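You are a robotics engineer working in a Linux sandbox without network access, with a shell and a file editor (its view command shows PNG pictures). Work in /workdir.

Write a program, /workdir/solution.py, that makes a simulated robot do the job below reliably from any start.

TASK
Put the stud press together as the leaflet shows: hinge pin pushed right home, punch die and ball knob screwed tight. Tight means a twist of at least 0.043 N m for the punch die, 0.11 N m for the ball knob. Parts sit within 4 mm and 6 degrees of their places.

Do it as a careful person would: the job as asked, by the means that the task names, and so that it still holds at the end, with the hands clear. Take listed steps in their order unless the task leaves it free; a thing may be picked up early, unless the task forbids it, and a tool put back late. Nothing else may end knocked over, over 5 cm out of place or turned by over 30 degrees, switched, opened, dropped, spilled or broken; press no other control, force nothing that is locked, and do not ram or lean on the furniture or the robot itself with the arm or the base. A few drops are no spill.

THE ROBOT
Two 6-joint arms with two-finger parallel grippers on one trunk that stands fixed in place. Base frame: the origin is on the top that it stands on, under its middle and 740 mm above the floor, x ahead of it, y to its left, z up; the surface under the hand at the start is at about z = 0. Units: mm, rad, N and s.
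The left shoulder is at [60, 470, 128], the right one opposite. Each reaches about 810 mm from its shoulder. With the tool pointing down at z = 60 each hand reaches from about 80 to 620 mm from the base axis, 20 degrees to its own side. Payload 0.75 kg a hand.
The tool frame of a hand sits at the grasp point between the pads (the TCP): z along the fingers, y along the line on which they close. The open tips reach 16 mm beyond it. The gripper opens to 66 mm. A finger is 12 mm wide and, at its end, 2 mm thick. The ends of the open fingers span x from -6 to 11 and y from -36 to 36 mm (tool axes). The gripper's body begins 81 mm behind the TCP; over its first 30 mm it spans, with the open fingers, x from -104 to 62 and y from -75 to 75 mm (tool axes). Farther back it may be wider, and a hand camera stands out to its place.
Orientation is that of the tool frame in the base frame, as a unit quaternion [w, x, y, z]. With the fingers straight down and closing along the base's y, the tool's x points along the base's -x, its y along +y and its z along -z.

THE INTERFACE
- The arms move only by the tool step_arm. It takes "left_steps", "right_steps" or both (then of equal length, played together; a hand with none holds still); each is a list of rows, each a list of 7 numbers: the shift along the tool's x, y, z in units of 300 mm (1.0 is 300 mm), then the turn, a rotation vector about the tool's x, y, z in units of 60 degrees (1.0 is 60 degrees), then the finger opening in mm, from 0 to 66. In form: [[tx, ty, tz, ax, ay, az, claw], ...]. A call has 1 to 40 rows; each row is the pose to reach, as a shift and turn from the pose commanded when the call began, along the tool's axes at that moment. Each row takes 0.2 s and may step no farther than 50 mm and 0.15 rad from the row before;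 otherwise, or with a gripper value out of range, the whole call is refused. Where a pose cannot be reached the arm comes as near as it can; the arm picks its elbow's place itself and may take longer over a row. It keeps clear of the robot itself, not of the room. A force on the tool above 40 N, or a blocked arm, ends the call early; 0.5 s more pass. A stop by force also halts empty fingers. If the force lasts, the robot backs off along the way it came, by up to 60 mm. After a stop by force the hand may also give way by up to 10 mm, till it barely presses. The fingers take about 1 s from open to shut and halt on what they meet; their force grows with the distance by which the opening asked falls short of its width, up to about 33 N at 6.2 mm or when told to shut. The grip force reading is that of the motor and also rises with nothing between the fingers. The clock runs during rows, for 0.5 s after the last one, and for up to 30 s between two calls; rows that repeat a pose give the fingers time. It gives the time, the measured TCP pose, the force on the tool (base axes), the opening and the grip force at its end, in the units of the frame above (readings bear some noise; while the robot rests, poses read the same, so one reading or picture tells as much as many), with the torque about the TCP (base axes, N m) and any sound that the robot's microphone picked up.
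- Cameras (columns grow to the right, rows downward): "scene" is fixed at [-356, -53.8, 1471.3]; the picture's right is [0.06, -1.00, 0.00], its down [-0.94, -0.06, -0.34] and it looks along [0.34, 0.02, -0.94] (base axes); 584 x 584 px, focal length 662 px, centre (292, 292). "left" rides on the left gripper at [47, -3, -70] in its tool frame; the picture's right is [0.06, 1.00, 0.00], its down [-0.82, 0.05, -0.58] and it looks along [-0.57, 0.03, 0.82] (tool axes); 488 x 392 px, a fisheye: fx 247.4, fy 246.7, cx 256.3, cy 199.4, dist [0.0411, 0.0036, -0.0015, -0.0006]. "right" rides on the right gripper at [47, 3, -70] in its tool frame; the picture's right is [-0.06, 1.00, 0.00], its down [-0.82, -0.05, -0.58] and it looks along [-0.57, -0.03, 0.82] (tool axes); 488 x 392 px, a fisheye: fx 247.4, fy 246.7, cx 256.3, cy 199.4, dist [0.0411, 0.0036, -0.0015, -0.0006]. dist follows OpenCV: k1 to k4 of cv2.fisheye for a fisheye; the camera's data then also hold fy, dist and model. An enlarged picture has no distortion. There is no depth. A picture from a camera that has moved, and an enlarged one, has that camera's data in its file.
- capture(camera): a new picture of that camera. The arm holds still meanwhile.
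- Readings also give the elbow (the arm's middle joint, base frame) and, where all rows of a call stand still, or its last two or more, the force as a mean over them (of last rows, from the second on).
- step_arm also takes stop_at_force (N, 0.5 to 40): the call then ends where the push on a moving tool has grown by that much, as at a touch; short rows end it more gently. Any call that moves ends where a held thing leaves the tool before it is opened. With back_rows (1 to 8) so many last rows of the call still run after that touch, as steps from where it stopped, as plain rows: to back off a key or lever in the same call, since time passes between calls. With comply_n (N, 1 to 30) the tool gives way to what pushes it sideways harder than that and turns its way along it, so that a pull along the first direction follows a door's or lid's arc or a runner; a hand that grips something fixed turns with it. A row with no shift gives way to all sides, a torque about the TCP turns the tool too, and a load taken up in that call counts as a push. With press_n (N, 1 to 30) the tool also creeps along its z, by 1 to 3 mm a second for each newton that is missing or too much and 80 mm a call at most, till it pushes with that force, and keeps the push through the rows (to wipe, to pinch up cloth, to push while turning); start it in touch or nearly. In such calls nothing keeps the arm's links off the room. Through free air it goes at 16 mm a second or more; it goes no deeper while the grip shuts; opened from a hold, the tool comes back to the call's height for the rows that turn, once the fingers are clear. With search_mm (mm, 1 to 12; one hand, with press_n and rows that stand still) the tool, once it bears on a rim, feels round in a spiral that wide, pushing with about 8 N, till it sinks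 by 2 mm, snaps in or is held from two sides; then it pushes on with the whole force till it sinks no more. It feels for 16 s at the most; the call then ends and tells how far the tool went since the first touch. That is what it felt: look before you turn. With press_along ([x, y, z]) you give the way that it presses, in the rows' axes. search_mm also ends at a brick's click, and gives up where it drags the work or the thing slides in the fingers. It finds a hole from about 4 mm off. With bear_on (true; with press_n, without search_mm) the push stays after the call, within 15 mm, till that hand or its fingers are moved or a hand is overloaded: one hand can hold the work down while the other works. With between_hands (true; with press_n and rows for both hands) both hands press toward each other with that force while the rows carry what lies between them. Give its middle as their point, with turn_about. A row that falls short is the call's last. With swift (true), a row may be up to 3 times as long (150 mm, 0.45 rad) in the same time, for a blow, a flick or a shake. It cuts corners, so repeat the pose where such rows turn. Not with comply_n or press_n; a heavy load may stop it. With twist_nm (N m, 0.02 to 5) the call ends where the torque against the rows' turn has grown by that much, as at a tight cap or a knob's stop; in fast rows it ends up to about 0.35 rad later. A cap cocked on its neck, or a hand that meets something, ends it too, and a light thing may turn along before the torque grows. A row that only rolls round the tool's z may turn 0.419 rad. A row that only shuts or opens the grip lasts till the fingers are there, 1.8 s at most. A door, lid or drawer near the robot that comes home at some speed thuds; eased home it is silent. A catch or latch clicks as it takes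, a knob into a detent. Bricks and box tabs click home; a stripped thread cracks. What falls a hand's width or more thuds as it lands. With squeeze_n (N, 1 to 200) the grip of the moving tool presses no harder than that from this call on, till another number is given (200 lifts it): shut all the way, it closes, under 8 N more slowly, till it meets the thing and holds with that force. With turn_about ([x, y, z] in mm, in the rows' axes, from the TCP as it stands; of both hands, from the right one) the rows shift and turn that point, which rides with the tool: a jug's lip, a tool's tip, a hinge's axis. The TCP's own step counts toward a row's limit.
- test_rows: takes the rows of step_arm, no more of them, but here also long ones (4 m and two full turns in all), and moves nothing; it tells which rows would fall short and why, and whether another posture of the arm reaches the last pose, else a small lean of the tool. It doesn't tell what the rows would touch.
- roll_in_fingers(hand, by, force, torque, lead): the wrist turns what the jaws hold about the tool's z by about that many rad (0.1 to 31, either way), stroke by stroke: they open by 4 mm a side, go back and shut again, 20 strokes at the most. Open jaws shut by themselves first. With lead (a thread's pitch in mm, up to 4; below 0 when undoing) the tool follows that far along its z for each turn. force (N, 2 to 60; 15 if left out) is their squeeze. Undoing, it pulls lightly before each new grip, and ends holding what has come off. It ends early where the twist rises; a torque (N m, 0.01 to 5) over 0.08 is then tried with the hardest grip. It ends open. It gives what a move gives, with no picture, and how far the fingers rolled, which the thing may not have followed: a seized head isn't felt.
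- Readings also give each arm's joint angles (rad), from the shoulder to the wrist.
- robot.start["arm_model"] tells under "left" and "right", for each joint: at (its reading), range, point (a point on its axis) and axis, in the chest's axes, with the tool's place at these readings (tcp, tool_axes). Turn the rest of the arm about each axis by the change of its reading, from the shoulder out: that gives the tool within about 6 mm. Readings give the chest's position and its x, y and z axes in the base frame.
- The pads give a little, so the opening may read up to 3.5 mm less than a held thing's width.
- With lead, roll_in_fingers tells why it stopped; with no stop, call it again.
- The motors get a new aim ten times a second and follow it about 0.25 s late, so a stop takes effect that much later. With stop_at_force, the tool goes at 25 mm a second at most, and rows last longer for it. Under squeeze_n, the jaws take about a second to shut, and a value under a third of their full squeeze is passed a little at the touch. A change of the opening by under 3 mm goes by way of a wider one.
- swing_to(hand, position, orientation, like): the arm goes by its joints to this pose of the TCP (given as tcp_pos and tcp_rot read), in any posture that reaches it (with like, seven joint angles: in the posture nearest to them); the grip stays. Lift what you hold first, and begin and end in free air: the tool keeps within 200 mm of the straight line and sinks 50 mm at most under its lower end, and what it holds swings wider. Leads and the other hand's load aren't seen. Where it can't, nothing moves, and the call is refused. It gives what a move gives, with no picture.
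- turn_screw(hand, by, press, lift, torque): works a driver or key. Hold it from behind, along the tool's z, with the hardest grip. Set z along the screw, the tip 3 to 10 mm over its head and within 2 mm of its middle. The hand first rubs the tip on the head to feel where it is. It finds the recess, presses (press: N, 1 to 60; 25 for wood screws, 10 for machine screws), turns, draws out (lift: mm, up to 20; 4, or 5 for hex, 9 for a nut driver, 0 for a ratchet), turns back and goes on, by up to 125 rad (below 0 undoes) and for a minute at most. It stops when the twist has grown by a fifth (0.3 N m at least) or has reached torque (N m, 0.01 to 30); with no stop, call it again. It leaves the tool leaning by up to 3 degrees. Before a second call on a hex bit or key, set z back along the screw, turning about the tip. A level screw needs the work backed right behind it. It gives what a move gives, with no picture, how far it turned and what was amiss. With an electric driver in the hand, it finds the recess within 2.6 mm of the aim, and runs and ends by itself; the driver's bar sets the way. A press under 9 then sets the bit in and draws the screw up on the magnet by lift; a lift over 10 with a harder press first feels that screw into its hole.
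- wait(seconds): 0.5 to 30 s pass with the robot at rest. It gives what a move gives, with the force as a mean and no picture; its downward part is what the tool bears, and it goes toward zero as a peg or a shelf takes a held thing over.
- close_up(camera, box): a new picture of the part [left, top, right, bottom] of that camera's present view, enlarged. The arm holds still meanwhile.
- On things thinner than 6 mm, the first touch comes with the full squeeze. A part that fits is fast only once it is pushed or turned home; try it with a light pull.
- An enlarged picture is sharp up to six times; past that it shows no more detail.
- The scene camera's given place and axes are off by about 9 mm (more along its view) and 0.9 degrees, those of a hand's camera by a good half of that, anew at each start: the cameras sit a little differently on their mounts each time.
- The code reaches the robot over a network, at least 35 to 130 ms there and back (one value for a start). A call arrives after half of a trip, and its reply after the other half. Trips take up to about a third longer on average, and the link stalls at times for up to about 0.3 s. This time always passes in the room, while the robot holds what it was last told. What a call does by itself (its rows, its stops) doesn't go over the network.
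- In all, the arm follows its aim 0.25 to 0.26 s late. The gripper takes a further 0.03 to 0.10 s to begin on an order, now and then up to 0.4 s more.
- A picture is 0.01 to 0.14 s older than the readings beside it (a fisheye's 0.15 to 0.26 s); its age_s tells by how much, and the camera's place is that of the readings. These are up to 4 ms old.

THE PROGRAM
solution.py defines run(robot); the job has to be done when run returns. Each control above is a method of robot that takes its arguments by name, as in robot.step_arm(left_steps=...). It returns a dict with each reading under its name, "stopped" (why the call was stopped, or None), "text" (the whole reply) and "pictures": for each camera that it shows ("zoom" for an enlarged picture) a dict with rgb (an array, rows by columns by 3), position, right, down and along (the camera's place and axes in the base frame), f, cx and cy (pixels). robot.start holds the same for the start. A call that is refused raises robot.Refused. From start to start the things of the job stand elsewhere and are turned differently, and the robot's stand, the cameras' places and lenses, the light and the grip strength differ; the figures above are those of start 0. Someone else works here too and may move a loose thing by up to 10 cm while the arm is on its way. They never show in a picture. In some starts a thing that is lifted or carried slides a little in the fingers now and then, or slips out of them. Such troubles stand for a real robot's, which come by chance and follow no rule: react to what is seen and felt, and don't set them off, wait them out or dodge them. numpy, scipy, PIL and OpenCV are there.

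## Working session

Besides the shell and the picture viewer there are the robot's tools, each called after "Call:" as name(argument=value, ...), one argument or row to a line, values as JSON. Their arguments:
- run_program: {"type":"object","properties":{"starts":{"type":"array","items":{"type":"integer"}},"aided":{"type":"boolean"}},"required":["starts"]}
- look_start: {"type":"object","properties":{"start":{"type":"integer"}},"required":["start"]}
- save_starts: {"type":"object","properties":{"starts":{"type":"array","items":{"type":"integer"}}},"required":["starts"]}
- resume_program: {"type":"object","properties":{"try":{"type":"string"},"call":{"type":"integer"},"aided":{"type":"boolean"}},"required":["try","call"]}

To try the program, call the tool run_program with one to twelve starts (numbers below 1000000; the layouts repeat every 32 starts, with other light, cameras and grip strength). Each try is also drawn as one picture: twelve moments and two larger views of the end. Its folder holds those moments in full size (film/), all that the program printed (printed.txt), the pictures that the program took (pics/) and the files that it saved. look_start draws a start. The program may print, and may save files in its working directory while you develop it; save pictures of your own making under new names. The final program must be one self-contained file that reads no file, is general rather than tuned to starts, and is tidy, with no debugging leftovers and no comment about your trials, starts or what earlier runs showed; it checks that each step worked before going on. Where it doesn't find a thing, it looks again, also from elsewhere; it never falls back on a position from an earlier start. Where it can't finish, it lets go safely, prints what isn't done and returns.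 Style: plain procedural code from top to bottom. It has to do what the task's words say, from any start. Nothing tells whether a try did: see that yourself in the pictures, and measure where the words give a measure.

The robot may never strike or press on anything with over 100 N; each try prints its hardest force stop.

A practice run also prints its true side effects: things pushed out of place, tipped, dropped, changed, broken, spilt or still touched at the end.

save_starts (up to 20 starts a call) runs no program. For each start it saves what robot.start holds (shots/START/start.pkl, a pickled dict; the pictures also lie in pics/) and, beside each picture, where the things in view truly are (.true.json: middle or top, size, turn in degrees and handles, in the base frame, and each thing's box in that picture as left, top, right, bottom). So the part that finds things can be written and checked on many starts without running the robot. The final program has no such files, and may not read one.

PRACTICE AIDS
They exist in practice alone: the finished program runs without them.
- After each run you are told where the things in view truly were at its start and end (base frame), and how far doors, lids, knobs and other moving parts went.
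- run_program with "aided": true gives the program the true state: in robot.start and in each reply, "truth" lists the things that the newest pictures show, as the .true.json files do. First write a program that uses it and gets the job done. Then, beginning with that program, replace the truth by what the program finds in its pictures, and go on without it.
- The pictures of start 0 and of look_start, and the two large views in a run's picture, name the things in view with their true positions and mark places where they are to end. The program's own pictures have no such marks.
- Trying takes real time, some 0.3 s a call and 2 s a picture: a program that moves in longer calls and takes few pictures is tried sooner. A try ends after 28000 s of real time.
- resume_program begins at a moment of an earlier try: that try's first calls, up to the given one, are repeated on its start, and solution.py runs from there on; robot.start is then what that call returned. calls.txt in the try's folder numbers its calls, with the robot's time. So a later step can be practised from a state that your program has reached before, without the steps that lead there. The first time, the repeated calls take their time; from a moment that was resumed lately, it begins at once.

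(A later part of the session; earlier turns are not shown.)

```bash
cd /workdir; cat src/i_hold.py src/k_fetch.py
```

```text
# ---------------------------------------------------------------- taking and holding

def grasps_at(poses, width, shorts, rooms=(14,), price=0.0):
    """Ways to take a part where it is so wide, from tool poses in its axes.

    The TCP stays one of the `shorts` before the pose, and the fingers open by one of the `rooms` more than
    the width. The first of each is the best.
    """
    return [SimpleNamespace(pose=back(T, short), width=width, opening=min(width + room, 66),
                            price=price + 5 * (short - shorts[0]) + 0.7 * (rooms[0] - room))
            for T in poses for short in shorts for room in rooms]


def across(height, leans):
    """Tool poses at that height on a round part's axis. A lean above 0 has the camera on its upper side."""
    return shift(0, 0, height) @ turn(EY, np.pi + np.asarray(leans) * DEG)


LEVER_BEND = shift(95, 10, 0) @ turn(EZ, np.array([30, 210]) * DEG)
PIN_ENDS = [aimed(EX, side * EY, 28.1 * EZ) for side in (-1, 1)]
ALL_ROUND, SIDE_ON = np.arange(-165, 181, 15), np.array([60, 75, 90, 105, 120, -60, -75, -90, -105, -120])

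# For each part: the hand that puts it in, the gaps (mm along its way) at which that hand needs room,
# the grasps that suit its place, and others that serve to shift it first.
PARTS = {
    "cup": SimpleNamespace(hand="left", gaps=(0, 22), fitting=grasps_at(across(24.5, [-50, -55]), 22, (11,)),
                           shifting=grasps_at(across(22, ALL_ROUND), 22, (8, 10))),
    "spring": SimpleNamespace(hand="left", gaps=(0, 15),
                              fitting=grasps_at(across(23, [-30, -45, 30, 45]), 22, (9,))
                              + grasps_at(across(19, [-60, -75, 60, 75]), 22, (8,), price=4),
                              shifting=grasps_at(across(15, ALL_ROUND), 22, (7, 9))),
    "ram": SimpleNamespace(hand="left", gaps=(0, 45, 95),
                           fitting=grasps_at(across(91.7, [-30, -45, 30, 45]), 27, (9,), (17,))
                           + grasps_at(across(91.7, [-60, 60]), 27, (8,), (17,), 4),
                           shifting=grasps_at(across(91.7, [0, -30, 30, -45, 45, -60, 60]), 27, (8,))
                           + grasps_at(across(58, SIDE_ON), 16, (7, 9)) + grasps_at(across(14, [135, -135]), 16, (8,), price=8)),
    "punch": SimpleNamespace(hand="left", gaps=(0, 14), fitting=grasps_at(across(18, [100, 105, 110]), 15, (9, 10.5, 12)),
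                             shifting=grasps_at(across(16, ALL_ROUND), 15, (10, 11.5), (14, 9))),
    "lever": SimpleNamespace(hand="right", gaps=(0, 28), fitting=grasps_at(LEVER_BEND @ turn(EX, np.pi), 20, (5, 8, 12), (16,)),
                             shifting=grasps_at([*LEVER_BEND, *LEVER_BEND @ turn(EX, np.pi)], 20, (5, 8, 12), (16,))),
    "pin": SimpleNamespace(hand="left", gaps=(8, 45),
                           fitting=grasps_at(across(48, [75, 82, 90, 97, 105, 112]), 15.7, (6, 8, 9.5, 11), (13, 8)),
                           shifting=grasps_at(across(47, SIDE_ON), 15.7, (7, 9.5, 11), (13, 8))
                           + grasps_at(PIN_ENDS, 56.2, (11, 12.5, 13.5), price=10)),
    "knob": SimpleNamespace(hand="right", gaps=(0, 30), fitting=grasps_at(across(0, [0]), 32, (3,), (18, 11)),
                            shifting=grasps_at(across(0, ALL_ROUND), 32, (3,), (18,))),
}


def spins_of(name):
    """The turns about its own axis that leave a part as it is."""
    return np.eye(4)[None] if name == "lever" else SPINS


def drawn_back(name, gaps):
    """The shifts, in a part's axes, back along the way by which it goes to its place."""
    return shift(0, gaps, 0) if name == "lever" else shift(0, 0, gaps)


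def approach(tools):
    """Each tool pose with the poses that lead up to it."""
    return np.stack([tools, back(tools, 20), back(tools, 45)], 1)


def rate_grasp(hand, name, T, grasp):
    """The cost of taking a part at T in this way, and the best tool pose for it."""
    tools = T @ spins_of(name) @ grasp.pose
    cost = rate_poses(hand, approach(tools), surroundings(hand, [name, other(hand)]), grasp.opening, want=8, need=0.5)
    return cost.min() + grasp.price, tools[cost.argmin()]


def rate_place(hand, name, grip, width, gaps):
    """For each spin of a part held so: the tool poses at those gaps from its place, and their cost."""
    tools = place_of(name) @ spins_of(name)[:, None] @ drawn_back(name, np.array(gaps)) @ inv(grip)
    inside = {"ram": "spring", "punch": "ram", "knob": "lever"}.get(name)
    return tools, rate_poses(hand, tools, surroundings(hand, [name, inside]), width + 8, want=9, need=0)


def choose_grasp(name, T):
    """The best way to take a part at T so that it can be put in its place: cost, tool pose and grasp."""
    part, best = PARTS[name], (np.inf, None, None)
    for grasp in sorted(part.fitting, key=lambda grasp: grasp.price):
        cost, tool = rate_grasp(part.hand, name, T, grasp) if grasp.price < best[0] else (np.inf, None)
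        if cost < best[0]:
            cost += rate_place(part.hand, name, inv(grasp.pose), grasp.width, part.gaps)[1].min()
        if cost < best[0]:
            best = cost, tool, grasp
    return best


def reach_in(hand, tool):
    """Brings the open fingers from just before a tool pose to it."""
    slide(hand, back(tool, 8), 10)
    settle(hand, back(tool, 8), 1.2, 3)
    slide(hand, tool, 4)
    settle(hand, tool, 1.0, 3)


def last_look(hand, name, tool, opening):
    """Stops just before a tool pose at a part, and corrects it by where the hand's own camera sees the part."""
    model, T = MODELS[name], world[name]
    travel(hand, back(tool, 45), opening=opening)
    settle(hand, back(tool, 45), 2.5, 2)
    view = zoom(hand, apply(T, model["middle"]), model["radius"] + 12)
    shifts = grid(7, 1, facing(camera_pose(view), T[:3, 3]))
    seen, share = home_in(name, [view], [T], shifts, np.diag([2.5, 2.5, 1.2, 0.004, 0.004, 0.03]) ** 2, slack=0.3)
    if share < 0.45:
        raise Setback(f"the {name} is not where it was")
    return seen @ inv(T) @ tool, seen


def take(hand, name, tool, grasp):
    """Closes the fingers on a part at this tool pose."""
    arm = arms[hand]
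    tool, world[name] = last_look(hand, name, tool, grasp.opening)
    arm.way_out, arm.wide = back(tool, 45), grasp.opening
    reach_in(hand, tool)
    miss = offset(np.eye(4), inv(tool_pose(hand)) @ tool)
    drive(hand, [], 0, rest=1, squeeze_n=20 if name == "punch" else 200)
    if not -6 < arm.gap - grasp.width < 2.5:
        raise Setback(f"the fingers missed the {name}")
    arm.grip = nudge(np.eye(4), miss * (1, 0, 1, 0, 1, 0)) @ inv(tool) @ world.pop(name)
    arm.held, arm.width, arm.way_out = name, arm.gap, None


def held_pose(hand):
    return tool_pose(hand) @ arms[hand].grip


def open_up(hand):
    """Takes the strain off the arm and opens the fingers."""
    arm = arms[hand]
    slide(hand, tool_pose(hand), 5, lean=True)
    if arm.held:
        world[arm.held], arm.held = held_pose(hand), None
    arm.way_out = back(tool_pose(hand), 40)
    set_fingers(hand, arm.wide)


def withdraw(hand):
    """Goes back to where the hand was last in free air."""
    arm = arms[hand]
    way_out, arm.way_out = arm.way_out, None
    if way_out is not None:
        slide(hand, way_out, 4 if arm.held else 8)


def let_go(hand):
    open_up(hand)
    withdraw(hand)


def anchored(view, name):
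    """The camera's pose as the edges of a known thing in the view tell it."""
    camera, T = camera_pose(view), world[name]
    aim = apply(camera, pixel_rays(view, np.array(view["rgb"].shape[1::-1]) / 2))
    doubt, span = np.diag([2.0] * 3 + [0.003] * 3) ** 2, 8 if name == "lever" else 4
    seen, share = home_in(name, [view], [T], grid(span, 0.8, facing(camera, aim)), doubt, slack=0.01)
    return T @ inv(seen) @ camera if share > 0.3 else camera


def gauge(hand, views, anchor="frame"):
    """Measures in the views where the held part is, against a thing that stands fast. Returns the cameras' poses."""
    arm, tool = arms[hand], tool_pose(hand)
    cameras = [anchored(view, anchor) for view in views]
    axes = carry(tool[:3, :3] @ (arm.grip[:3, 3] - 6 * EZ)) @ np.kron(np.eye(2), tool[:3, :3])
    doubt = axes @ np.diag([2.5, 1.5, 2.5, 0.002, 0.002 if arm.held == "knob" else 0.1, 0.004]) ** 2 @ axes.T
    pivot, fits = tool @ shift(0, 0, 8), []
    for span, turns in ((4, (0, -4, 4)), (14, (0, -4, 4, -8, 8, -13, 13, -20, 20))):
        guesses = pivot @ turn(EY, np.array(turns) * DEG) @ inv(pivot) @ tool @ arm.grip
        shifts = grid(span, 1.3, tool @ SIDEWAYS, (-1.3, 0, 1.3))
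        fits.append(home_in(arm.held, views, guesses, shifts, doubt * (span / 4) ** 2, cameras, slack=0.15))
        if fits[0][1] > 0.75:
            break
    T, share = fits[-1] if fits[-1][1] > fits[0][1] + 0.1 else fits[0]
    if share < 0.35:
        raise Setback(f"the {arm.held} cannot be made out in the fingers")
    arm.grip = inv(tool) @ T
    return cameras


# ---------------------------------------------------------------- fetching the parts

def off_place(name, T):
    """How far a part at T is from its place: sideways, along its way there, and in tilt."""
    T = inv(place_of(name)) @ T
    if name == "lever":
        return norm(T[[0, 2], 3]), T[1, 3], norm(rotvec(T))
    return norm(T[:2, 3]), T[2, 3], np.arccos(np.clip(T[2, 2], -1, 1))


def in_place(name, short=2.5):
    """Tells whether a part was last seen at its place, or at most so far short of it."""
    aside, gap, tilt = off_place(name, world[name]) if name in world else (np.inf,) * 3
    return aside < (4 if name == "spring" else 2.5) and -3 < gap < short and tilt < 5 * DEG


def inspect(name, T):
    """Looks closely for a part at its place or on its way in near T. Notes its pose, and tells whether it was there."""
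    place, hand = place_of(name), PARTS[name].hand
    park(other(hand))
    views = two_views(hand, name, place, 25, {"spring": (35, 55), "punch": (5, 30)}.get(name, (15, 60)))
    cameras = [anchored(view, "lever" if name == "knob" else "frame") for view in views]
    doubt = np.diag([2.5] * 3 + [0.002 if name == "knob" else 0.03] * 3) ** 2
    gap = np.clip(off_place(name, T)[1], 0, 40)
    fits = [home_in(name, views, [place @ drawn_back(name, start)], grid(4, 1.3, place, range(-3, 4)), doubt, cameras, 0.15)
            for start in np.arange(0, gap + 4, 6)]
    T, share = max(fits, key=lambda fit: fit[1])
    if share > 0.5:
        world[name] = T
    return share > 0.5


def locate(name):
    """Makes sure where a part is, and searches for it if it has gone."""
    T = world[name] if name in world else mislaid[name]
    aside, gap, _ = off_place(name, T)
    if aside < 20 and -15 < gap < max(PARTS[name].gaps) + 15 and inspect(name, T):
        return
    hand = PARTS[name].hand
    hand = hand if norm(T[:3, 3] - SHOULDER[hand]) < 600 else nearer_hand(T[:3, 3])
    park(other(hand))
    if not (name in world and T[2, 3] < 260 and look_closely(hand, name, T)):
        forget(name)
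        seek(hand, [name], T[:3, 3] * (1, 1, 0), anyhow=True)


def free_spots(name, hand, avoid):
    """Spots on the table with room round them, within reach of this hand and of the part's own."""
    spots = np.stack(np.meshgrid(np.arange(0, 400, 15), np.arange(-400, 400, 15), 10.0), -1).reshape(-1, 3)
    room = distance_to(obstacles([name, "table"]), spots, 200)
    if len(avoid):
        room = np.minimum(room, norm(spots[:, None] - avoid[::7]).min(1))
    room -= min(MODELS[name]["radius"], 90)
    cost = 30 * ramp(room, 70, 0) ** 2
    for side in (hand, PARTS[name].hand):
        far = norm(spots[:, :2] - SHOULDER[side][:2])
        cost += 30 * ramp(far, 420, 680) ** 2 + 20 * ramp(far, 290, 150)
    chosen = []
    for i in np.argsort(cost):
        if room[i] > 15 and len(chosen) < 4 and all(norm(spots[i] - spots[k]) > 70 for k in chosen):
            chosen.append(i)
    return spots[chosen] * (1, 1, 0), cost[chosen]


def stations(name, hand, avoid=()):
    """Poses in which a part can be put down, and how hard it is to take it from each for its place."""
    yaws = turn(EZ, np.arange(0, 360, 45) * DEG)
    if name == "knob":
        rests = [(np.eye(4), 0)] + [(T @ turn(EY, tilt * DEG), tilt) for tilt in (20, 45, 90) for T in yaws[::2]]
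        rests = [(moved(T, z=16), price) for T, price in rests]
    elif name in ("lever", "pin"):
        rests = [(T @ rest, 0) for rest in RESTS[name][0][:1] + FALLEN[name][:1] for T in yaws]
    else:
        rests = [(T @ FALLEN[name][0], 10) for T in yaws] + [(RESTS[name][0][0], 0)] * (name != "cup")
    found = [(moved(T, *spot_), price + 0.3 * cost) for spot_, cost in zip(*free_spots(name, hand, avoid)) for T, price in rests]
    if name == "punch" and "ram" in mounted:
        found.append((world["ram"] @ shift(0, 0, 95.8) @ RESTS[name][0][0], -5))
    part = PARTS[name]
    usual = [grasp for grasp in part.fitting if grasp.opening == part.fitting[0].opening][::-2][:4]
    taking = [min(rate_grasp(part.hand, name, T, grasp)[0] for grasp in usual) for T, _ in found]
    return np.array([T for T, _ in found]), np.array([price for _, price in found]) + np.minimum(taking, 90)


def rate_stations(hand, name, grip, opening, places, prices):
    """The tool poses that put a part, held so, down at one of the stations, and the cost of each."""
    best = np.argsort(prices)[:14]
    tools = (places[best, None] @ spins_of(name) @ inv(grip)).reshape(-1, 4, 4)
    ways = np.stack([tools, moved(tools, z=25), back(tools, 40)], 1)
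    cost = rate_poses(hand, ways, surroundings(hand, [name, other(hand)]), opening, want=8, need=-1.5)
    return tools, cost + np.repeat(prices[best], len(spins_of(name)))


def put_down(hand, places, prices):
    """Sets the held part down at the best of the stations."""
    arm = arms[hand]
    tools, cost = rate_stations(hand, arm.held, arm.grip, arm.wide, places, prices)
    tool = tools[go_to_best(hand, moved(tools, z=25), cost)]
    arm.way_out = moved(tool, z=25)
    slide(hand, moved(tool, z=8), 6)
    settle(hand, moved(tool, z=8), 1.2, 3)
    if tool[2, 3] > 150:
        gauge(hand, [zoom(hand, held_pose(hand)[:3, 3] - 20 * EZ, 45)])
        tool = moved(tool_pose(hand), *(places[np.argmax(places[:, 2, 3])] - held_pose(hand))[:3, 3])
        settle(hand, moved(tool, z=5), 1.0, 3)
    slide(hand, moved(tool, z=-1.5), 2)
    let_go(hand)


def lift(hand):
    """Lifts the held part clear; a pin that sticks in the frame is drawn out along its axis."""
    sticks = arms[hand].held == "pin" and off_place("pin", held_pose(hand))[0] < 5
    slide(hand, moved(tool_pose(hand), *32 * (place_of("pin")[:3, 2] if sticks else EZ)), 5)


def restage(name, avoid=()):
    """Shifts a part to where it is easier to take, and out of the way of the points to avoid."""
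    T, plans = world[name], []
    for hand in HANDS:
        picks = [(*rate_grasp(hand, name, T, grasp), grasp) for grasp in PARTS[name].shifting]
        picks = sorted([pick for pick in picks if np.isfinite(pick[0])], key=lambda pick: pick[0])[:12]
        if picks:
            places, prices = stations(name, hand, avoid)
            for cost, tool, grasp in picks:
                cost += rate_stations(hand, name, inv(grasp.pose), grasp.opening, places, prices)[1].min()
                plans.append((cost + link.dice.uniform(0, 3), hand, tool, grasp, places, prices))
    cost, hand, tool, grasp, places, prices = min(plans, key=lambda plan_: plan_[0], default=[np.inf] * 6)
    if not np.isfinite(cost):
        raise Setback(f"there is no way to take the {name}")
    park(other(hand))
    take(hand, name, tool, grasp)
    lift(hand)
    put_down(hand, places, prices)
    locate(name)


def stage(name):
    """Sees to it that a part, just located, lies where it can be taken for its place. Returns tool pose and grasp."""
    for limit in (42, 55, np.inf, np.inf):
        cost, tool, grasp = choose_grasp(name, world[name])
        if cost < limit:
            return tool, grasp
        restage(name)
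    raise Setback(f"the {name} could not be laid ready")


def fetch(name):
    """Takes up a part that has just been located, so that it can be put in its place. Tells in which hand."""
    hand = PARTS[name].hand
    tool, grasp = stage(name)
    park(other(hand))
    take(hand, name, tool, grasp)
    lift(hand)
    return hand


def clear_hands():
    """Backs both hands out of the work, puts down what they hold and parks them."""
    for hand, arm in arms.items():
        if not arm.held:
            set_fingers(hand, max(arm.opening, getattr(arm, "wide", 0)))
        withdraw(hand)
    for hand in sorted(HANDS, key=lambda side: bool(arms[side].held)):
        if arms[hand].held:
            put_down(hand, *stations(arms[hand].held, hand))
        park(hand)
```

```bash
cd /workdir; cat src/l_steps.py
```

```text
# ---------------------------------------------------------------- putting the parts in

# Where a tip is tried, in turn, round the spot at which the hole seems to be.
DITHER = [(0, 0), (0, 0), (0.7, 0), (-0.7, 0), (0, 0.7), (0, -0.7), (1, 1), (-1, -1), (1, -1), (-1, 1)]


def tool_for(hand, place, gap=0.0):
    """The tool pose that has the held round part at its place, drawn back along its axis by the gap."""
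    T = aimed(place[:3, 2], held_pose(hand)[:3, 0], place[:3, 3])
    return T @ shift(0, 0, gap) @ inv(arms[hand].grip)


def gap_left(hand):
    """How far the held part still has to go."""
    return off_place(arms[hand].held, held_pose(hand))[1]


def bring(hand, gap):
    """Carries the held part to a gap before its place, spun so that the hand has room for the rest of the way."""
    arm = arms[hand]
    tools, cost = rate_place(hand, arm.held, arm.grip, arm.width, (gap, *PARTS[arm.held].gaps))
    arm.way_out = tools[go_to_best(hand, tools[:, 0], cost), 0]


def hover(hand, place, gap, within=0.5):
    """Holds the round part a gap before its place, right on the axis."""
    settle(hand, tool_for(hand, place, gap), within, 5, 1 - 0.7 * np.abs(place[:3, 2]), arms[hand].grip)


def post_watch(hand, mouth, elevations):
    """Puts the other hand's camera where it sees the held part go in at the mouth, across this hand's line of sight."""
    points = mouth + np.outer([2, 6, 12, 20], place_of(arms[hand].held)[:3, 2])
    go_and_see(other(hand), points, (130, 190), elevations, [arms[hand].held], [dict(hand=hand, q=arms[hand].q)], 80)


def line_up(hand, gap, sight, watchers=HANDS, anchor="frame"):
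    """Holds the round part a gap before its place, as the cameras see it. Returns the place to aim at.

    `sight` is the ball to look at. While the ram is above the spring, it is aimed at the spring's middle.
    """
    arm = arms[hand]
    for _ in range(3):
        views, place = [zoom(side, *sight) for side in watchers], place_of(arm.held)
        cameras = gauge(hand, views, anchor)
        if arm.held == "ram" and gap > 85:
            place[:2, 3] = follow_spring(views, cameras)
        miss = offset(held_pose(hand), tool_for(hand, place, gap) @ arm.grip)
        hover(hand, place, gap)
        if norm(np.cross(miss[:3], place[:3, 2])) < 2.5 and norm(miss[3:]) < 0.04:
            break
    return place


def follow_spring(views, cameras):
    """Where the spring's middle stands now."""
    doubt = np.diag([3, 3, 0.3, 0.003, 0.003, 0.01]) ** 2
    world["spring"], share = home_in("spring", views, [world["spring"]], grid(5, 0.8), doubt, cameras, 0.15)
    if share < 0.3 or off_place("spring", world["spring"])[0] > 7:
        forget("spring")
        raise Setback("the spring has left its place")
    return world["spring"][:2, 3]


def thread_in(hand, mouth, depth, sight, watchers=HANDS, anchor="frame"):
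    """Gets the held part's tip into the hole that it meets at the gap `mouth`, trying until it goes in."""
    for x, y in DITHER:
        place = line_up(hand, mouth + 4, sight, watchers, anchor) @ shift(x, y, 0)
        if x or y:
            hover(hand, place, mouth + 4)
        slide(hand, tool_for(hand, place, mouth - depth), 2)
        if gap_left(hand) < mouth - 2.2:
            return
        slide(hand, moved(tool_pose(hand), *(mouth + 5 - gap_left(hand)) * place[:3, 2]), 2.5)
    raise Setback(f"the {arms[hand].held} does not go in")


def feed(hand, gaps):
    """Moves the held part on along its axis, and makes sure that it follows."""
    for gap in gaps:
        slide(hand, tool_for(hand, place_of(arms[hand].held), gap), 2.5)
        if gap_left(hand) > gap + 5:
            raise Setback(f"the {arms[hand].held} sticks")


def confirm(name, short=2.5):
    """Looks whether a part that was let go sits at its place."""
    locate(name)
    if not in_place(name, short):
        raise Setback(f"the {name} does not sit right")


def screw_home(hand, squeeze, twist, lead, engaged=False):
    """Turns what is between the fingers clockwise, stroke by stroke, until a fresh grip meets the twist at once.

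    The hand follows by `lead` mm a turn. With `engaged` it holds the thing already.
    """
    arm, axis = arms[hand], tool_pose(hand)
    arm.held, arm.way_out = None, back(axis, 40)
    for _ in range(14):
        roll(hand, -2.6 - arm.q[5], 0.25 if engaged else 0.4)
        if not engaged:
            settle(hand, aimed(axis[:3, 2], tool_pose(hand)[:3, 0], axis[:3, 3]), 1.0, 2)
            set_fingers(hand, 0, lean=True, squeeze_n=squeeze)
        if arm.gap < arm.wide - 24:
            raise Setback("there is nothing to turn between the fingers")
        start = arm.q[5]
        stopped = roll(hand, 5.2, 0.15, twist_nm=twist)["stopped"]
        turned, engaged = arm.q[5] - start, False
        open_up(hand)
        if stopped and turned < 0.9:
            return
        axis = back(axis, -lead * turned / (2 * np.pi))
    raise Setback("the thread does not come tight")


def fit_cup():
    hand, mouth = fetch("cup"), apply(world["frame"], ANVIL_TOP * EZ)
    bring(hand, 24)
    post_watch(hand, mouth, (5, 35))
    thread_in(hand, 15, 6, (mouth + 8 * EZ, 38))
    feed(hand, (4, -0.5))
    let_go(hand)
    confirm("cup")


def fit_spring():
    hand, mouth = fetch("spring"), place_of("spring")[:3, 3]
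    bring(hand, 18)
    post_watch(hand, mouth, (35, 55))
    line_up(hand, 6, (mouth + 12 * EZ, 40))
    feed(hand, (-1.5,))
    let_go(hand)
    confirm("spring")


def fit_ram():
    hand, seat = fetch("ram"), place_of("spring")[:3, 3]
    bring(hand, 108)
    post_watch(hand, seat + 30 * EZ, (28, 48))
    thread_in(hand, 87.7, 4.5, (seat + 44 * EZ, 50))
    slide(hand, moved(tool_pose(hand), z=68 - gap_left(hand)), 2)
    slide(hand, tool_for(hand, place_of("ram"), 64), 2)
    thread_in(hand, 57.7, 4.5, (seat + 20 * EZ, 50))
    feed(hand, (44, 30, 15, 0))
    let_go(hand)
    note_frame(world["frame"])
    confirm("ram")


def ram_lift(hand):
    """How far the ram stands above its place, as the hand over it sees it."""
    T = place_of("ram")
    view = zoom(hand, apply(T, (0, 0, 80)), 45)
    doubt = np.diag([0.5, 0.5, 4, 0.004, 0.004, 0.03]) ** 2
    seen, _ = home_in("ram", [view], [T], np.outer(np.arange(-2, 13, 0.8), EZ), doubt, [anchored(view, "frame")], 0.2)
    return seen[2, 3] - T[2, 3]


def fit_punch():
    """One hand holds the punch die up into the ram; the other turns the ram down onto it."""
    place, engaged = place_of("punch"), in_place("punch", 6)
    if engaged:
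        hand = PARTS["punch"].hand
        take(hand, "punch", *stage("punch"))
    else:
        hand = fetch("punch")
        bring(hand, 16)
        post_watch(hand, place[:3, 3] - 8.5 * EZ, (5, 35))
        line_up(hand, 13, (place[:3, 3] - 14 * EZ, 38))
    turner = other(hand)
    tools = world["ram"] @ SPINS @ back(across(92, 0), 6)
    cost = rate_poses(turner, approach(tools), surroundings(turner, ["ram"]), 40, want=8, need=0.5)
    tool, _ = last_look(turner, "ram", tools[np.argmin(cost + np.abs(rough_joints(turner, tools)[:, 5]))], 40)
    if not engaged:
        slide(hand, tool_for(hand, place, 4), 2)
        hover(hand, place, 4)
        for radius in (1.2, 2, 2.8, 3.6, None):
            if ram_lift(turner) < 2.5:
                break
            if radius is None:
                raise Setback("the punch does not go in")
            circle(hand, tool_for(hand, place, 4), EZ, radius)
    slide(hand, moved(tool_pose(hand), z=gap_left(hand) + 1), 2)
    arms[turner].wide, arms[turner].way_out = 40, back(tool, 45)
    reach_in(turner, moved(tool, z=2))
    arms[hand].held, arms[hand].way_out = None, back(tool_pose(hand), 40)
    world["punch"] = place
    screw_home(turner, 200, 0.06, 0)
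    withdraw(turner)
    let_go(hand)
    confirm("punch", 1.5)


def watch_lever(side, elevations):
    """A picture from the left hand, from this side, of the held lever's eye and of the hinge."""
    hinge = apply(world["frame"], HINGE)
    if side is not None:
        points = apply(world["frame"], HINGE + [[0, 0, 15], [0, 0, 25], [20, 0, 25], [-14, 0, 8]])
        go_and_see("left", points, (140, 200), elevations, ["lever"], side=world["frame"][:3, :3] @ side)
    return zoom("left", [hinge + 10 * EZ, apply(held_pose("right"), (85, 0, 0))], 30)


def slot_lever(hand, place):
    """Gets the held lever's eye down between the cheeks, dipping it by a turn of the wrist."""
    arm = arms[hand]
    bring(hand, 50)
    slide(hand, moved(place, z=28) @ inv(arm.grip), 8)
    settle(hand, moved(place, z=27) @ inv(arm.grip), 1.5, 3, pivot=arm.grip)
    gauge(hand, [watch_lever(EY, (5, 35)), watch_lever((-0.8, 0, 0.6), (20, 60))])
    for aside in (0, 0, 0.4, -0.4, 0, 0.8, -0.8, 0.2, -0.2, 1.2, -1.2):
        above = moved(place @ shift(0, 0, aside), z=27) @ inv(arm.grip)
        settle(hand, above, 0.3, 6, 0.15 + 0.85 * np.abs(place[:3, 2]), arm.grip)
        tool = tool_pose(hand)
        dip = -12.5 / np.cross(tool[:3, 2], (held_pose(hand) - tool)[:3, 3])[2]
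        roll(hand, dip, 0.03)
        if held_pose(hand)[2, 3] < place[2, 3] + 18.5:
            slide(hand, moved(place, z=1) @ inv(arm.grip), 2, pivot=arm.grip)
            return
        roll(hand, -dip, 0.05)
        gauge(hand, [watch_lever(None, None)])
    raise Setback("the lever does not go between the cheeks")


def press_on(hand):
    """Pushes the held pin on, lightly, for as long as it gives. The push stays on."""
    before = np.inf
    while before - gap_left(hand) > 1.5:
        before = gap_left(hand)
        slide(hand, tool_for(hand, place_of("pin"), max(before - 10, -7)), 2, lean=True)


def fit_lever():
    """One hand holds the lever between the cheeks; the other runs the hinge pin through them."""
    locate("pin")
    pin_tool, pin_grasp = stage("pin")
    holder, pinner = fetch("lever"), PARTS["pin"].hand
    place, hinge = place_of("lever") @ turn(EZ, 2 * DEG), apply(world["frame"], HINGE)
    slot_lever(holder, place)
    take(pinner, "pin", pin_tool, pin_grasp)
    lift(pinner)
    for side in (EY, None, None):
        gauge(holder, [watch_lever(side, (0, 25))])
        miss = norm((held_pose(holder) - place)[:3, 3] @ place[:3, :2])
        settle(holder, place @ inv(arms[holder].grip), 0.6, 5, pivot=arms[holder].grip)
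        if miss < 1.5:
            break
    bring(pinner, 55)
    thread_in(pinner, 38.6, 9, (hinge + 28 * place_of("pin")[:3, 2], 48), [pinner])
    for radius in (1.5, 1.5, 2.5, 2.5, 3.5, 4.5, None):
        press_on(pinner)
        if gap_left(pinner) < 12:
            break
        if radius is None:
            raise Setback("the pin does not go through the lever")
        circle(holder, place @ inv(arms[holder].grip), place[:3, 2], radius)
    open_up(holder)
    withdraw(holder)
    press_on(pinner)
    let_go(pinner)
    confirm("lever")


def fit_pin():
    """Pushes the hinge pin right home with the shut fingertips."""
    hand, place = PARTS["pin"].hand, place_of("pin")
    for push in (8, 11, 14, None):
        if in_place("pin", 0.8):
            return
        if push is None or not in_place("pin", 26):
            raise Setback("the pin is not home")
        tools = (place @ shift(0, 0, 56.2) @ SPINS[:, None] @ across(0, [0, 15, -15]) @ shift(0, 0, -16)).reshape(-1, 4, 4)
        ways = np.stack([moved(tools, *gap * place[:3, 2]) for gap in (35, 0)], 1)
        cost = rate_poses(hand, ways, surroundings(hand, ["pin"]), 0, want=10, need=0)
        arms[hand].way_out, tool = ways[go_to_best(hand, ways[:, 0], cost, opening=0)]
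        near = moved(tool, *(off_place("pin", world["pin"])[1] + 6) * place[:3, 2])
        slide(hand, near, 6)
        settle(hand, near, 1.0, 3)
        slide(hand, moved(tool, *-push * place[:3, 2]), 2)
        withdraw(hand)
        world["pin"] = place
        locate("pin")


def show_hole(hand):
    """Shows the held knob to the other hand's camera and notes where its hole is. Tells how far that is off the tool's axis."""
    arm, watcher = arms[hand], other(hand)
    poses = aimed(unit((0.2, 1, 0.35)), -EZ, (300, -130, 340)) @ SPINS
    go_to_best(hand, poses, rate_poses(hand, poses[:, None], surroundings(hand), load=load_of(hand)))
    T = held_pose(hand)
    go_and_see(watcher, [T[:3, 3] + 16 * tool_pose(hand)[:3, 2]], (130, 170), (5, 40), ["knob"], side=tool_pose(hand)[:3, 2])
    view = zoom(watcher, T[:3, 3], 32)
    shifts = grid(10, 1, facing(camera_pose(view), T[:3, 3]))
    seen, _ = home_in("knob", [view], [T], shifts, np.diag([4, 4, 4, 0.002, 0.002, 0.002]) ** 2, slack=0.1)
    hole = find_hole(view, camera_pose(view), seen[:3, 3])
    hole = tool_pose(hand)[:3, 1] if hole is None else hole
    arm.grip = inv(tool_pose(hand)) @ aimed(-hole, T[:3, 0], T[:3, 3])
    return angle_between(hole, tool_pose(hand)[:3, 2])


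def fit_knob():
    hand, place = PARTS["knob"].hand, place_of("knob")
    if in_place("knob", 9):
        tool, _ = last_look(hand, "knob", choose_grasp("knob", world["knob"])[1], 46)
        arms[hand].wide, arms[hand].way_out = 46, back(tool, 45)
        reach_in(hand, tool)
        screw_home(hand, 16, 0.15, 1.25)
    else:
        fetch("knob")
        if show_hole(hand) > 9 * DEG:
            raise Setback("the knob's hole points aside")
        bring(hand, 40)
        tip = apply(place, (0, 0, -4))
        post_watch(hand, tip, (5, 35))
        thread_in(hand, 11.3, 8, (tip + 6 * place[:3, 2], 42), anchor="lever")
        arms[hand].wide, world["knob"] = 46, place
        set_fingers(hand, 0, lean=True, squeeze_n=16)
        screw_home(hand, 16, 0.15, 1.25, engaged=True)
    withdraw(hand)
    confirm("knob", 2)


# ---------------------------------------------------------------- the job

STEPS = {"cup": fit_cup, "spring": fit_spring, "ram": fit_ram, "punch": fit_punch, "lever": fit_lever, "pin": fit_pin,
         "knob": fit_knob}
SIDES = {"left": (["die tray", "cup", "spring", "ram", "punch", "pin"], (150, 230, 0)),
         "right": (["lever tray", "lever", "knob"], (130, -210, 0))}


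def look_round():
    """Finds the frame, learns the arms' errors from it, and finds all the other things."""
    if "leaflet" not in world:
        park("right")
        find_frame("left")
        for hand in HANDS:
            study_frame(hand, 6)
            park(hand)
        find_leaflet()
    for hand, (names, centre) in SIDES.items():
        names = [name for name in names if name not in world and name not in mislaid and name != arms[hand].held]
        if names:
            seek(hand, names, np.array(centre))


def assemble():
    """Does whatever is left of the job."""
    look_round()
    if not mounted:
        set_frame()
    for name, step in STEPS.items():
        if name not in mounted:
            locate(name)
            if name in ("punch", "knob") or not in_place(name, 0.8 if name == "pin" else 2.5):
                step()
            mounted.append(name)
            note_frame(world["frame"])
    mounted.remove("pin")
    locate("pin")
    fit_pin()
    mounted.append("pin")


def run(robot):
    link.robot = robot
    take_readings(robot.start)
    for hand in HANDS:
        as_view(hand, robot.start["pictures"][hand])
    finish(robot)


def finish(robot):
    for attempt in range(16):
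        try:
            if attempt:
                clear_hands()
                if "leaflet" in world:
                    refind_frame("left", world["frame"])
            assemble()
            clear_hands()
            print("The stud press is put together.")
            return
        except (Setback, robot.Refused) as trouble:
            print("Setback:", trouble)
    try:
        clear_hands()
    except (Setback, robot.Refused) as trouble:
        print("Setback:", trouble)
    print("Not done:", ", ".join(name for name in STEPS if name not in mounted))
```

```bash
cd /workdir; cat dev/core.py dev/ed.py dev/tools.py dev/vw.py dev/mont.py; ls runs | tail -30; python3 -c "import pyflakes" 
```

```text
import glob,pickle,sys,time,os,json
for _f in sorted(glob.glob('/workdir/src/[a-z]_*.py')): exec(compile(open(_f).read(),_f,'exec'))
exec(open('/workdir/dev/tools.py').read())
def load(run,n=None,state=True):
    if n is None: return [load(run,int(f[-8:-4]),False) for f in sorted(glob.glob(f'/workdir/runs/{run}/views/*.pkl'))]
    v=pickle.load(open(f'/workdir/runs/{run}/views/{n:04d}.pkl','rb')); v['raw']=v['rgb']; v['rgb']=balanced(v['rgb'],list(v['arms'][v['hand']].get('greens',[])))
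    if state: setstate(v)
    return v
def setstate(v):
    for h in HANDS: vars(arms[h]).update(v['arms'][h])
    world.clear(); world.update(v['world'])
def setcp(run,tag):
    d=pickle.load(open(f'/workdir/runs/{run}/cp_{tag}.pkl','rb'))
    for h in HANDS: vars(arms[h]).update(d['arms'][h])
    world.clear(); world.update(d['world']); vars(survey).update(d['survey']); mounted[:]=d.get('mounted',[])
    if 'job' in globals(): vars(job).update(d['job'])
    if int(run[:3])<=15:
        for g in survey.sightings: g['pose']=g['pose']@shift(0,0,-1.8)
        adjust()
    return d
def tframe(v): t=v['truth']['frame']; return standing(*t['centre'][:2],0,(t['yaw']-90)*DEG)@inv(FRAME_MIDDLE)
def label(im,t): cv2.putText(im,str(t),(4,16),0,0.55,(0,255,255),2); return im
def logged(run):
    V={v['n']:v for v in load(run)}; out={}
    for l in open(f'/workdir/runs/{run}/log.txt'):
        w=l.split()
        if len(w)>3 and w[3]=='sweep': out.setdefault(w[2],[]).append(V[int(w[0][1:])])
        if len(w)>3 and w[2]=='close': out.setdefault(w[3],[]).append(V[int(w[0][1:])])
    return out
def pic(v,sc=1,t=''): return label(cv2.resize(np.clip(v['rgb'],0,255).astype(np.uint8)[...,::-1].copy(),None,fx=sc,fy=sc,interpolation=cv2.INTER_AREA),t)
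def sub(f,a,b,n=1):
    f='/workdir/'+f; s=open(f).read(); assert s.count(a)>=1,(f,a); open(f,'w').write(s.replace(a,b) if n==0 else s.replace(a,b,n))
def cut(f,a,b,new):
    f='/workdir/'+f; s=open(f).read(); i=s.index(a); j=s.index(b,i+1) if b else len(s); open(f,'w').write(s[:i]+new+s[j:])
def add(f,t): open('/workdir/'+f,'a').write(t)
import pickle,os,time
np.set_printoptions(precision=2,suppress=True,linewidth=170)
def draw(view,camera,items,sc=1,found=True,scr=()):
    im=np.clip(view['rgb'],0,255).astype(np.uint8)[...,::-1].copy(); im=cv2.resize(im,None,fx=sc,fy=sc,interpolation=cv2.INTER_CUBIC)
    for model,T in items:
        P,_,_=contour(model,apply(inv(T),camera[:3,3])); uv=project(view,apply(inv(camera)@T,P))
        if found:
            m,r,s,e=edge_terms(view,camera,model,T,3,scr)
            for u in e[s>0.15]: cv2.circle(im,tuple(np.round(((u+.5)*sc-.5)*8).astype(int)),6,(0,255,0),-1,cv2.LINE_AA,3)
        for u in uv[in_picture(view,uv)]: cv2.circle(im,tuple(np.round(((u+.5)*sc-.5)*8).astype(int)),5,(0,0,255),-1,cv2.LINE_AA,3)
    return im
def sheet(ims,cols,fn='/tmp/m.png'):
    h=max(i.shape[0] for i in ims); w=max(i.shape[1] for i in ims); W=np.zeros((h*((len(ims)+cols-1)//cols),w*cols,3),np.uint8)
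    for k,i in enumerate(ims): W[k//cols*h:k//cols*h+i.shape[0],k%cols*w:k%cols*w+i.shape[1]]=i
    cv2.imwrite(fn,W)
def toview(pic): return dict(rgb=cv2.GaussianBlur(pic['rgb'].astype(np.float32),(0,0),0.6),lens={k:v for k,v in pic.items() if k!='rgb'})
def campose(pic): return pose(np.stack([pic['right'],pic['down'],pic['along']],1),pic['position'])
def rect(view,C,O,U,V,ur,vr,sc=4,grid=10):
    u=np.arange(ur[0],ur[1],1/sc); v=np.arange(vr[1],vr[0],-1/sc); uu,vv=np.meshgrid(u,v)
    X=np.array(O)+uu[...,None]*np.array(U)+vv[...,None]*np.array(V)
    m=project(view,apply(inv(C),X)).astype(np.float32); im=cv2.remap(np.clip(view['rgb'],0,255).astype(np.uint8)[...,::-1].copy(),m,None,cv2.INTER_CUBIC)
    o=im.copy()
    for g in range(int(np.ceil(ur[0]/grid))*grid,int(ur[1]),grid):
        x=int((g-ur[0])*sc); cv2.line(o,(x,0),(x,9999),(0,255,255),1)
        if g%(2*grid)==0: [cv2.putText(i,str(g),(x+2,12),0,0.4,(0,0,255),1) for i in (im,o)]
    for g in range(int(np.ceil(vr[0]/grid))*grid,int(vr[1]),grid):
        y=int((vr[1]-g)*sc); cv2.line(o,(0,y),(9999,y),(0,255,255),1)
        if g%(2*grid)==0: [cv2.putText(i,str(g),(2,y-2),0,0.4,(0,0,255),1) for i in (im,o)]
    return cv2.addWeighted(im,0.75,o,0.25,0)
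exec(open('/workdir/dev/core.py').read())
R=os.environ.get('R') or sorted(os.listdir('/workdir/runs'))[-1]
V=load(R); sel=[int(x) for x in sys.argv[3:]]
V=[v for v in V if v['n'] in sel] if sel and sel[0]>0 else V[sel[0] if sel else 0:]
sheet([pic(v,float(sys.argv[2]),v['n']) for v in V],int(sys.argv[1]))
#!/usr/bin/env python3
"""mont.py out cols [scale] files... : contact sheet with file names"""
import sys,os
from PIL import Image, ImageDraw
out=sys.argv[1]; cols=int(sys.argv[2]); sc=float(sys.argv[3]); fs=sys.argv[4:]
ims=[Image.open(f).convert('RGB') for f in fs]
ims=[i.resize((int(i.width*sc),int(i.height*sc)),Image.LANCZOS) for i in ims]
w=max(i.width for i in ims); h=max(i.height for i in ims)
W=Image.new('RGB',(cols*w,((len(ims)+cols-1)//cols)*h))
for k,(i,f) in enumerate(zip(ims,fs)):
    ImageDraw.Draw(i).text((3,3),os.path.basename(f)[:-4],fill=(255,255,0)); W.paste(i,((k%cols)*w,(k//cols)*h))
W.save(out)
016_start3
017_start12
018_start12
019_start12
020_start12
021_start12
022_start12
023_start12
024_start12
025_start3
026_start12
027_start12
028_start12
029_start12
030_start12
031_start12
032_start12
033_start12
034_start12
035_start12
036_start12
037_start12
038_start12
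039_start12
040_start12
041_start12
042_start12
043_start12
044_start12
045_start12Traceback (most recent call last):
  File "<string>", line 1, in <module>
    import pyflakes
ModuleNotFoundError: No module named 'pyflakes'
```

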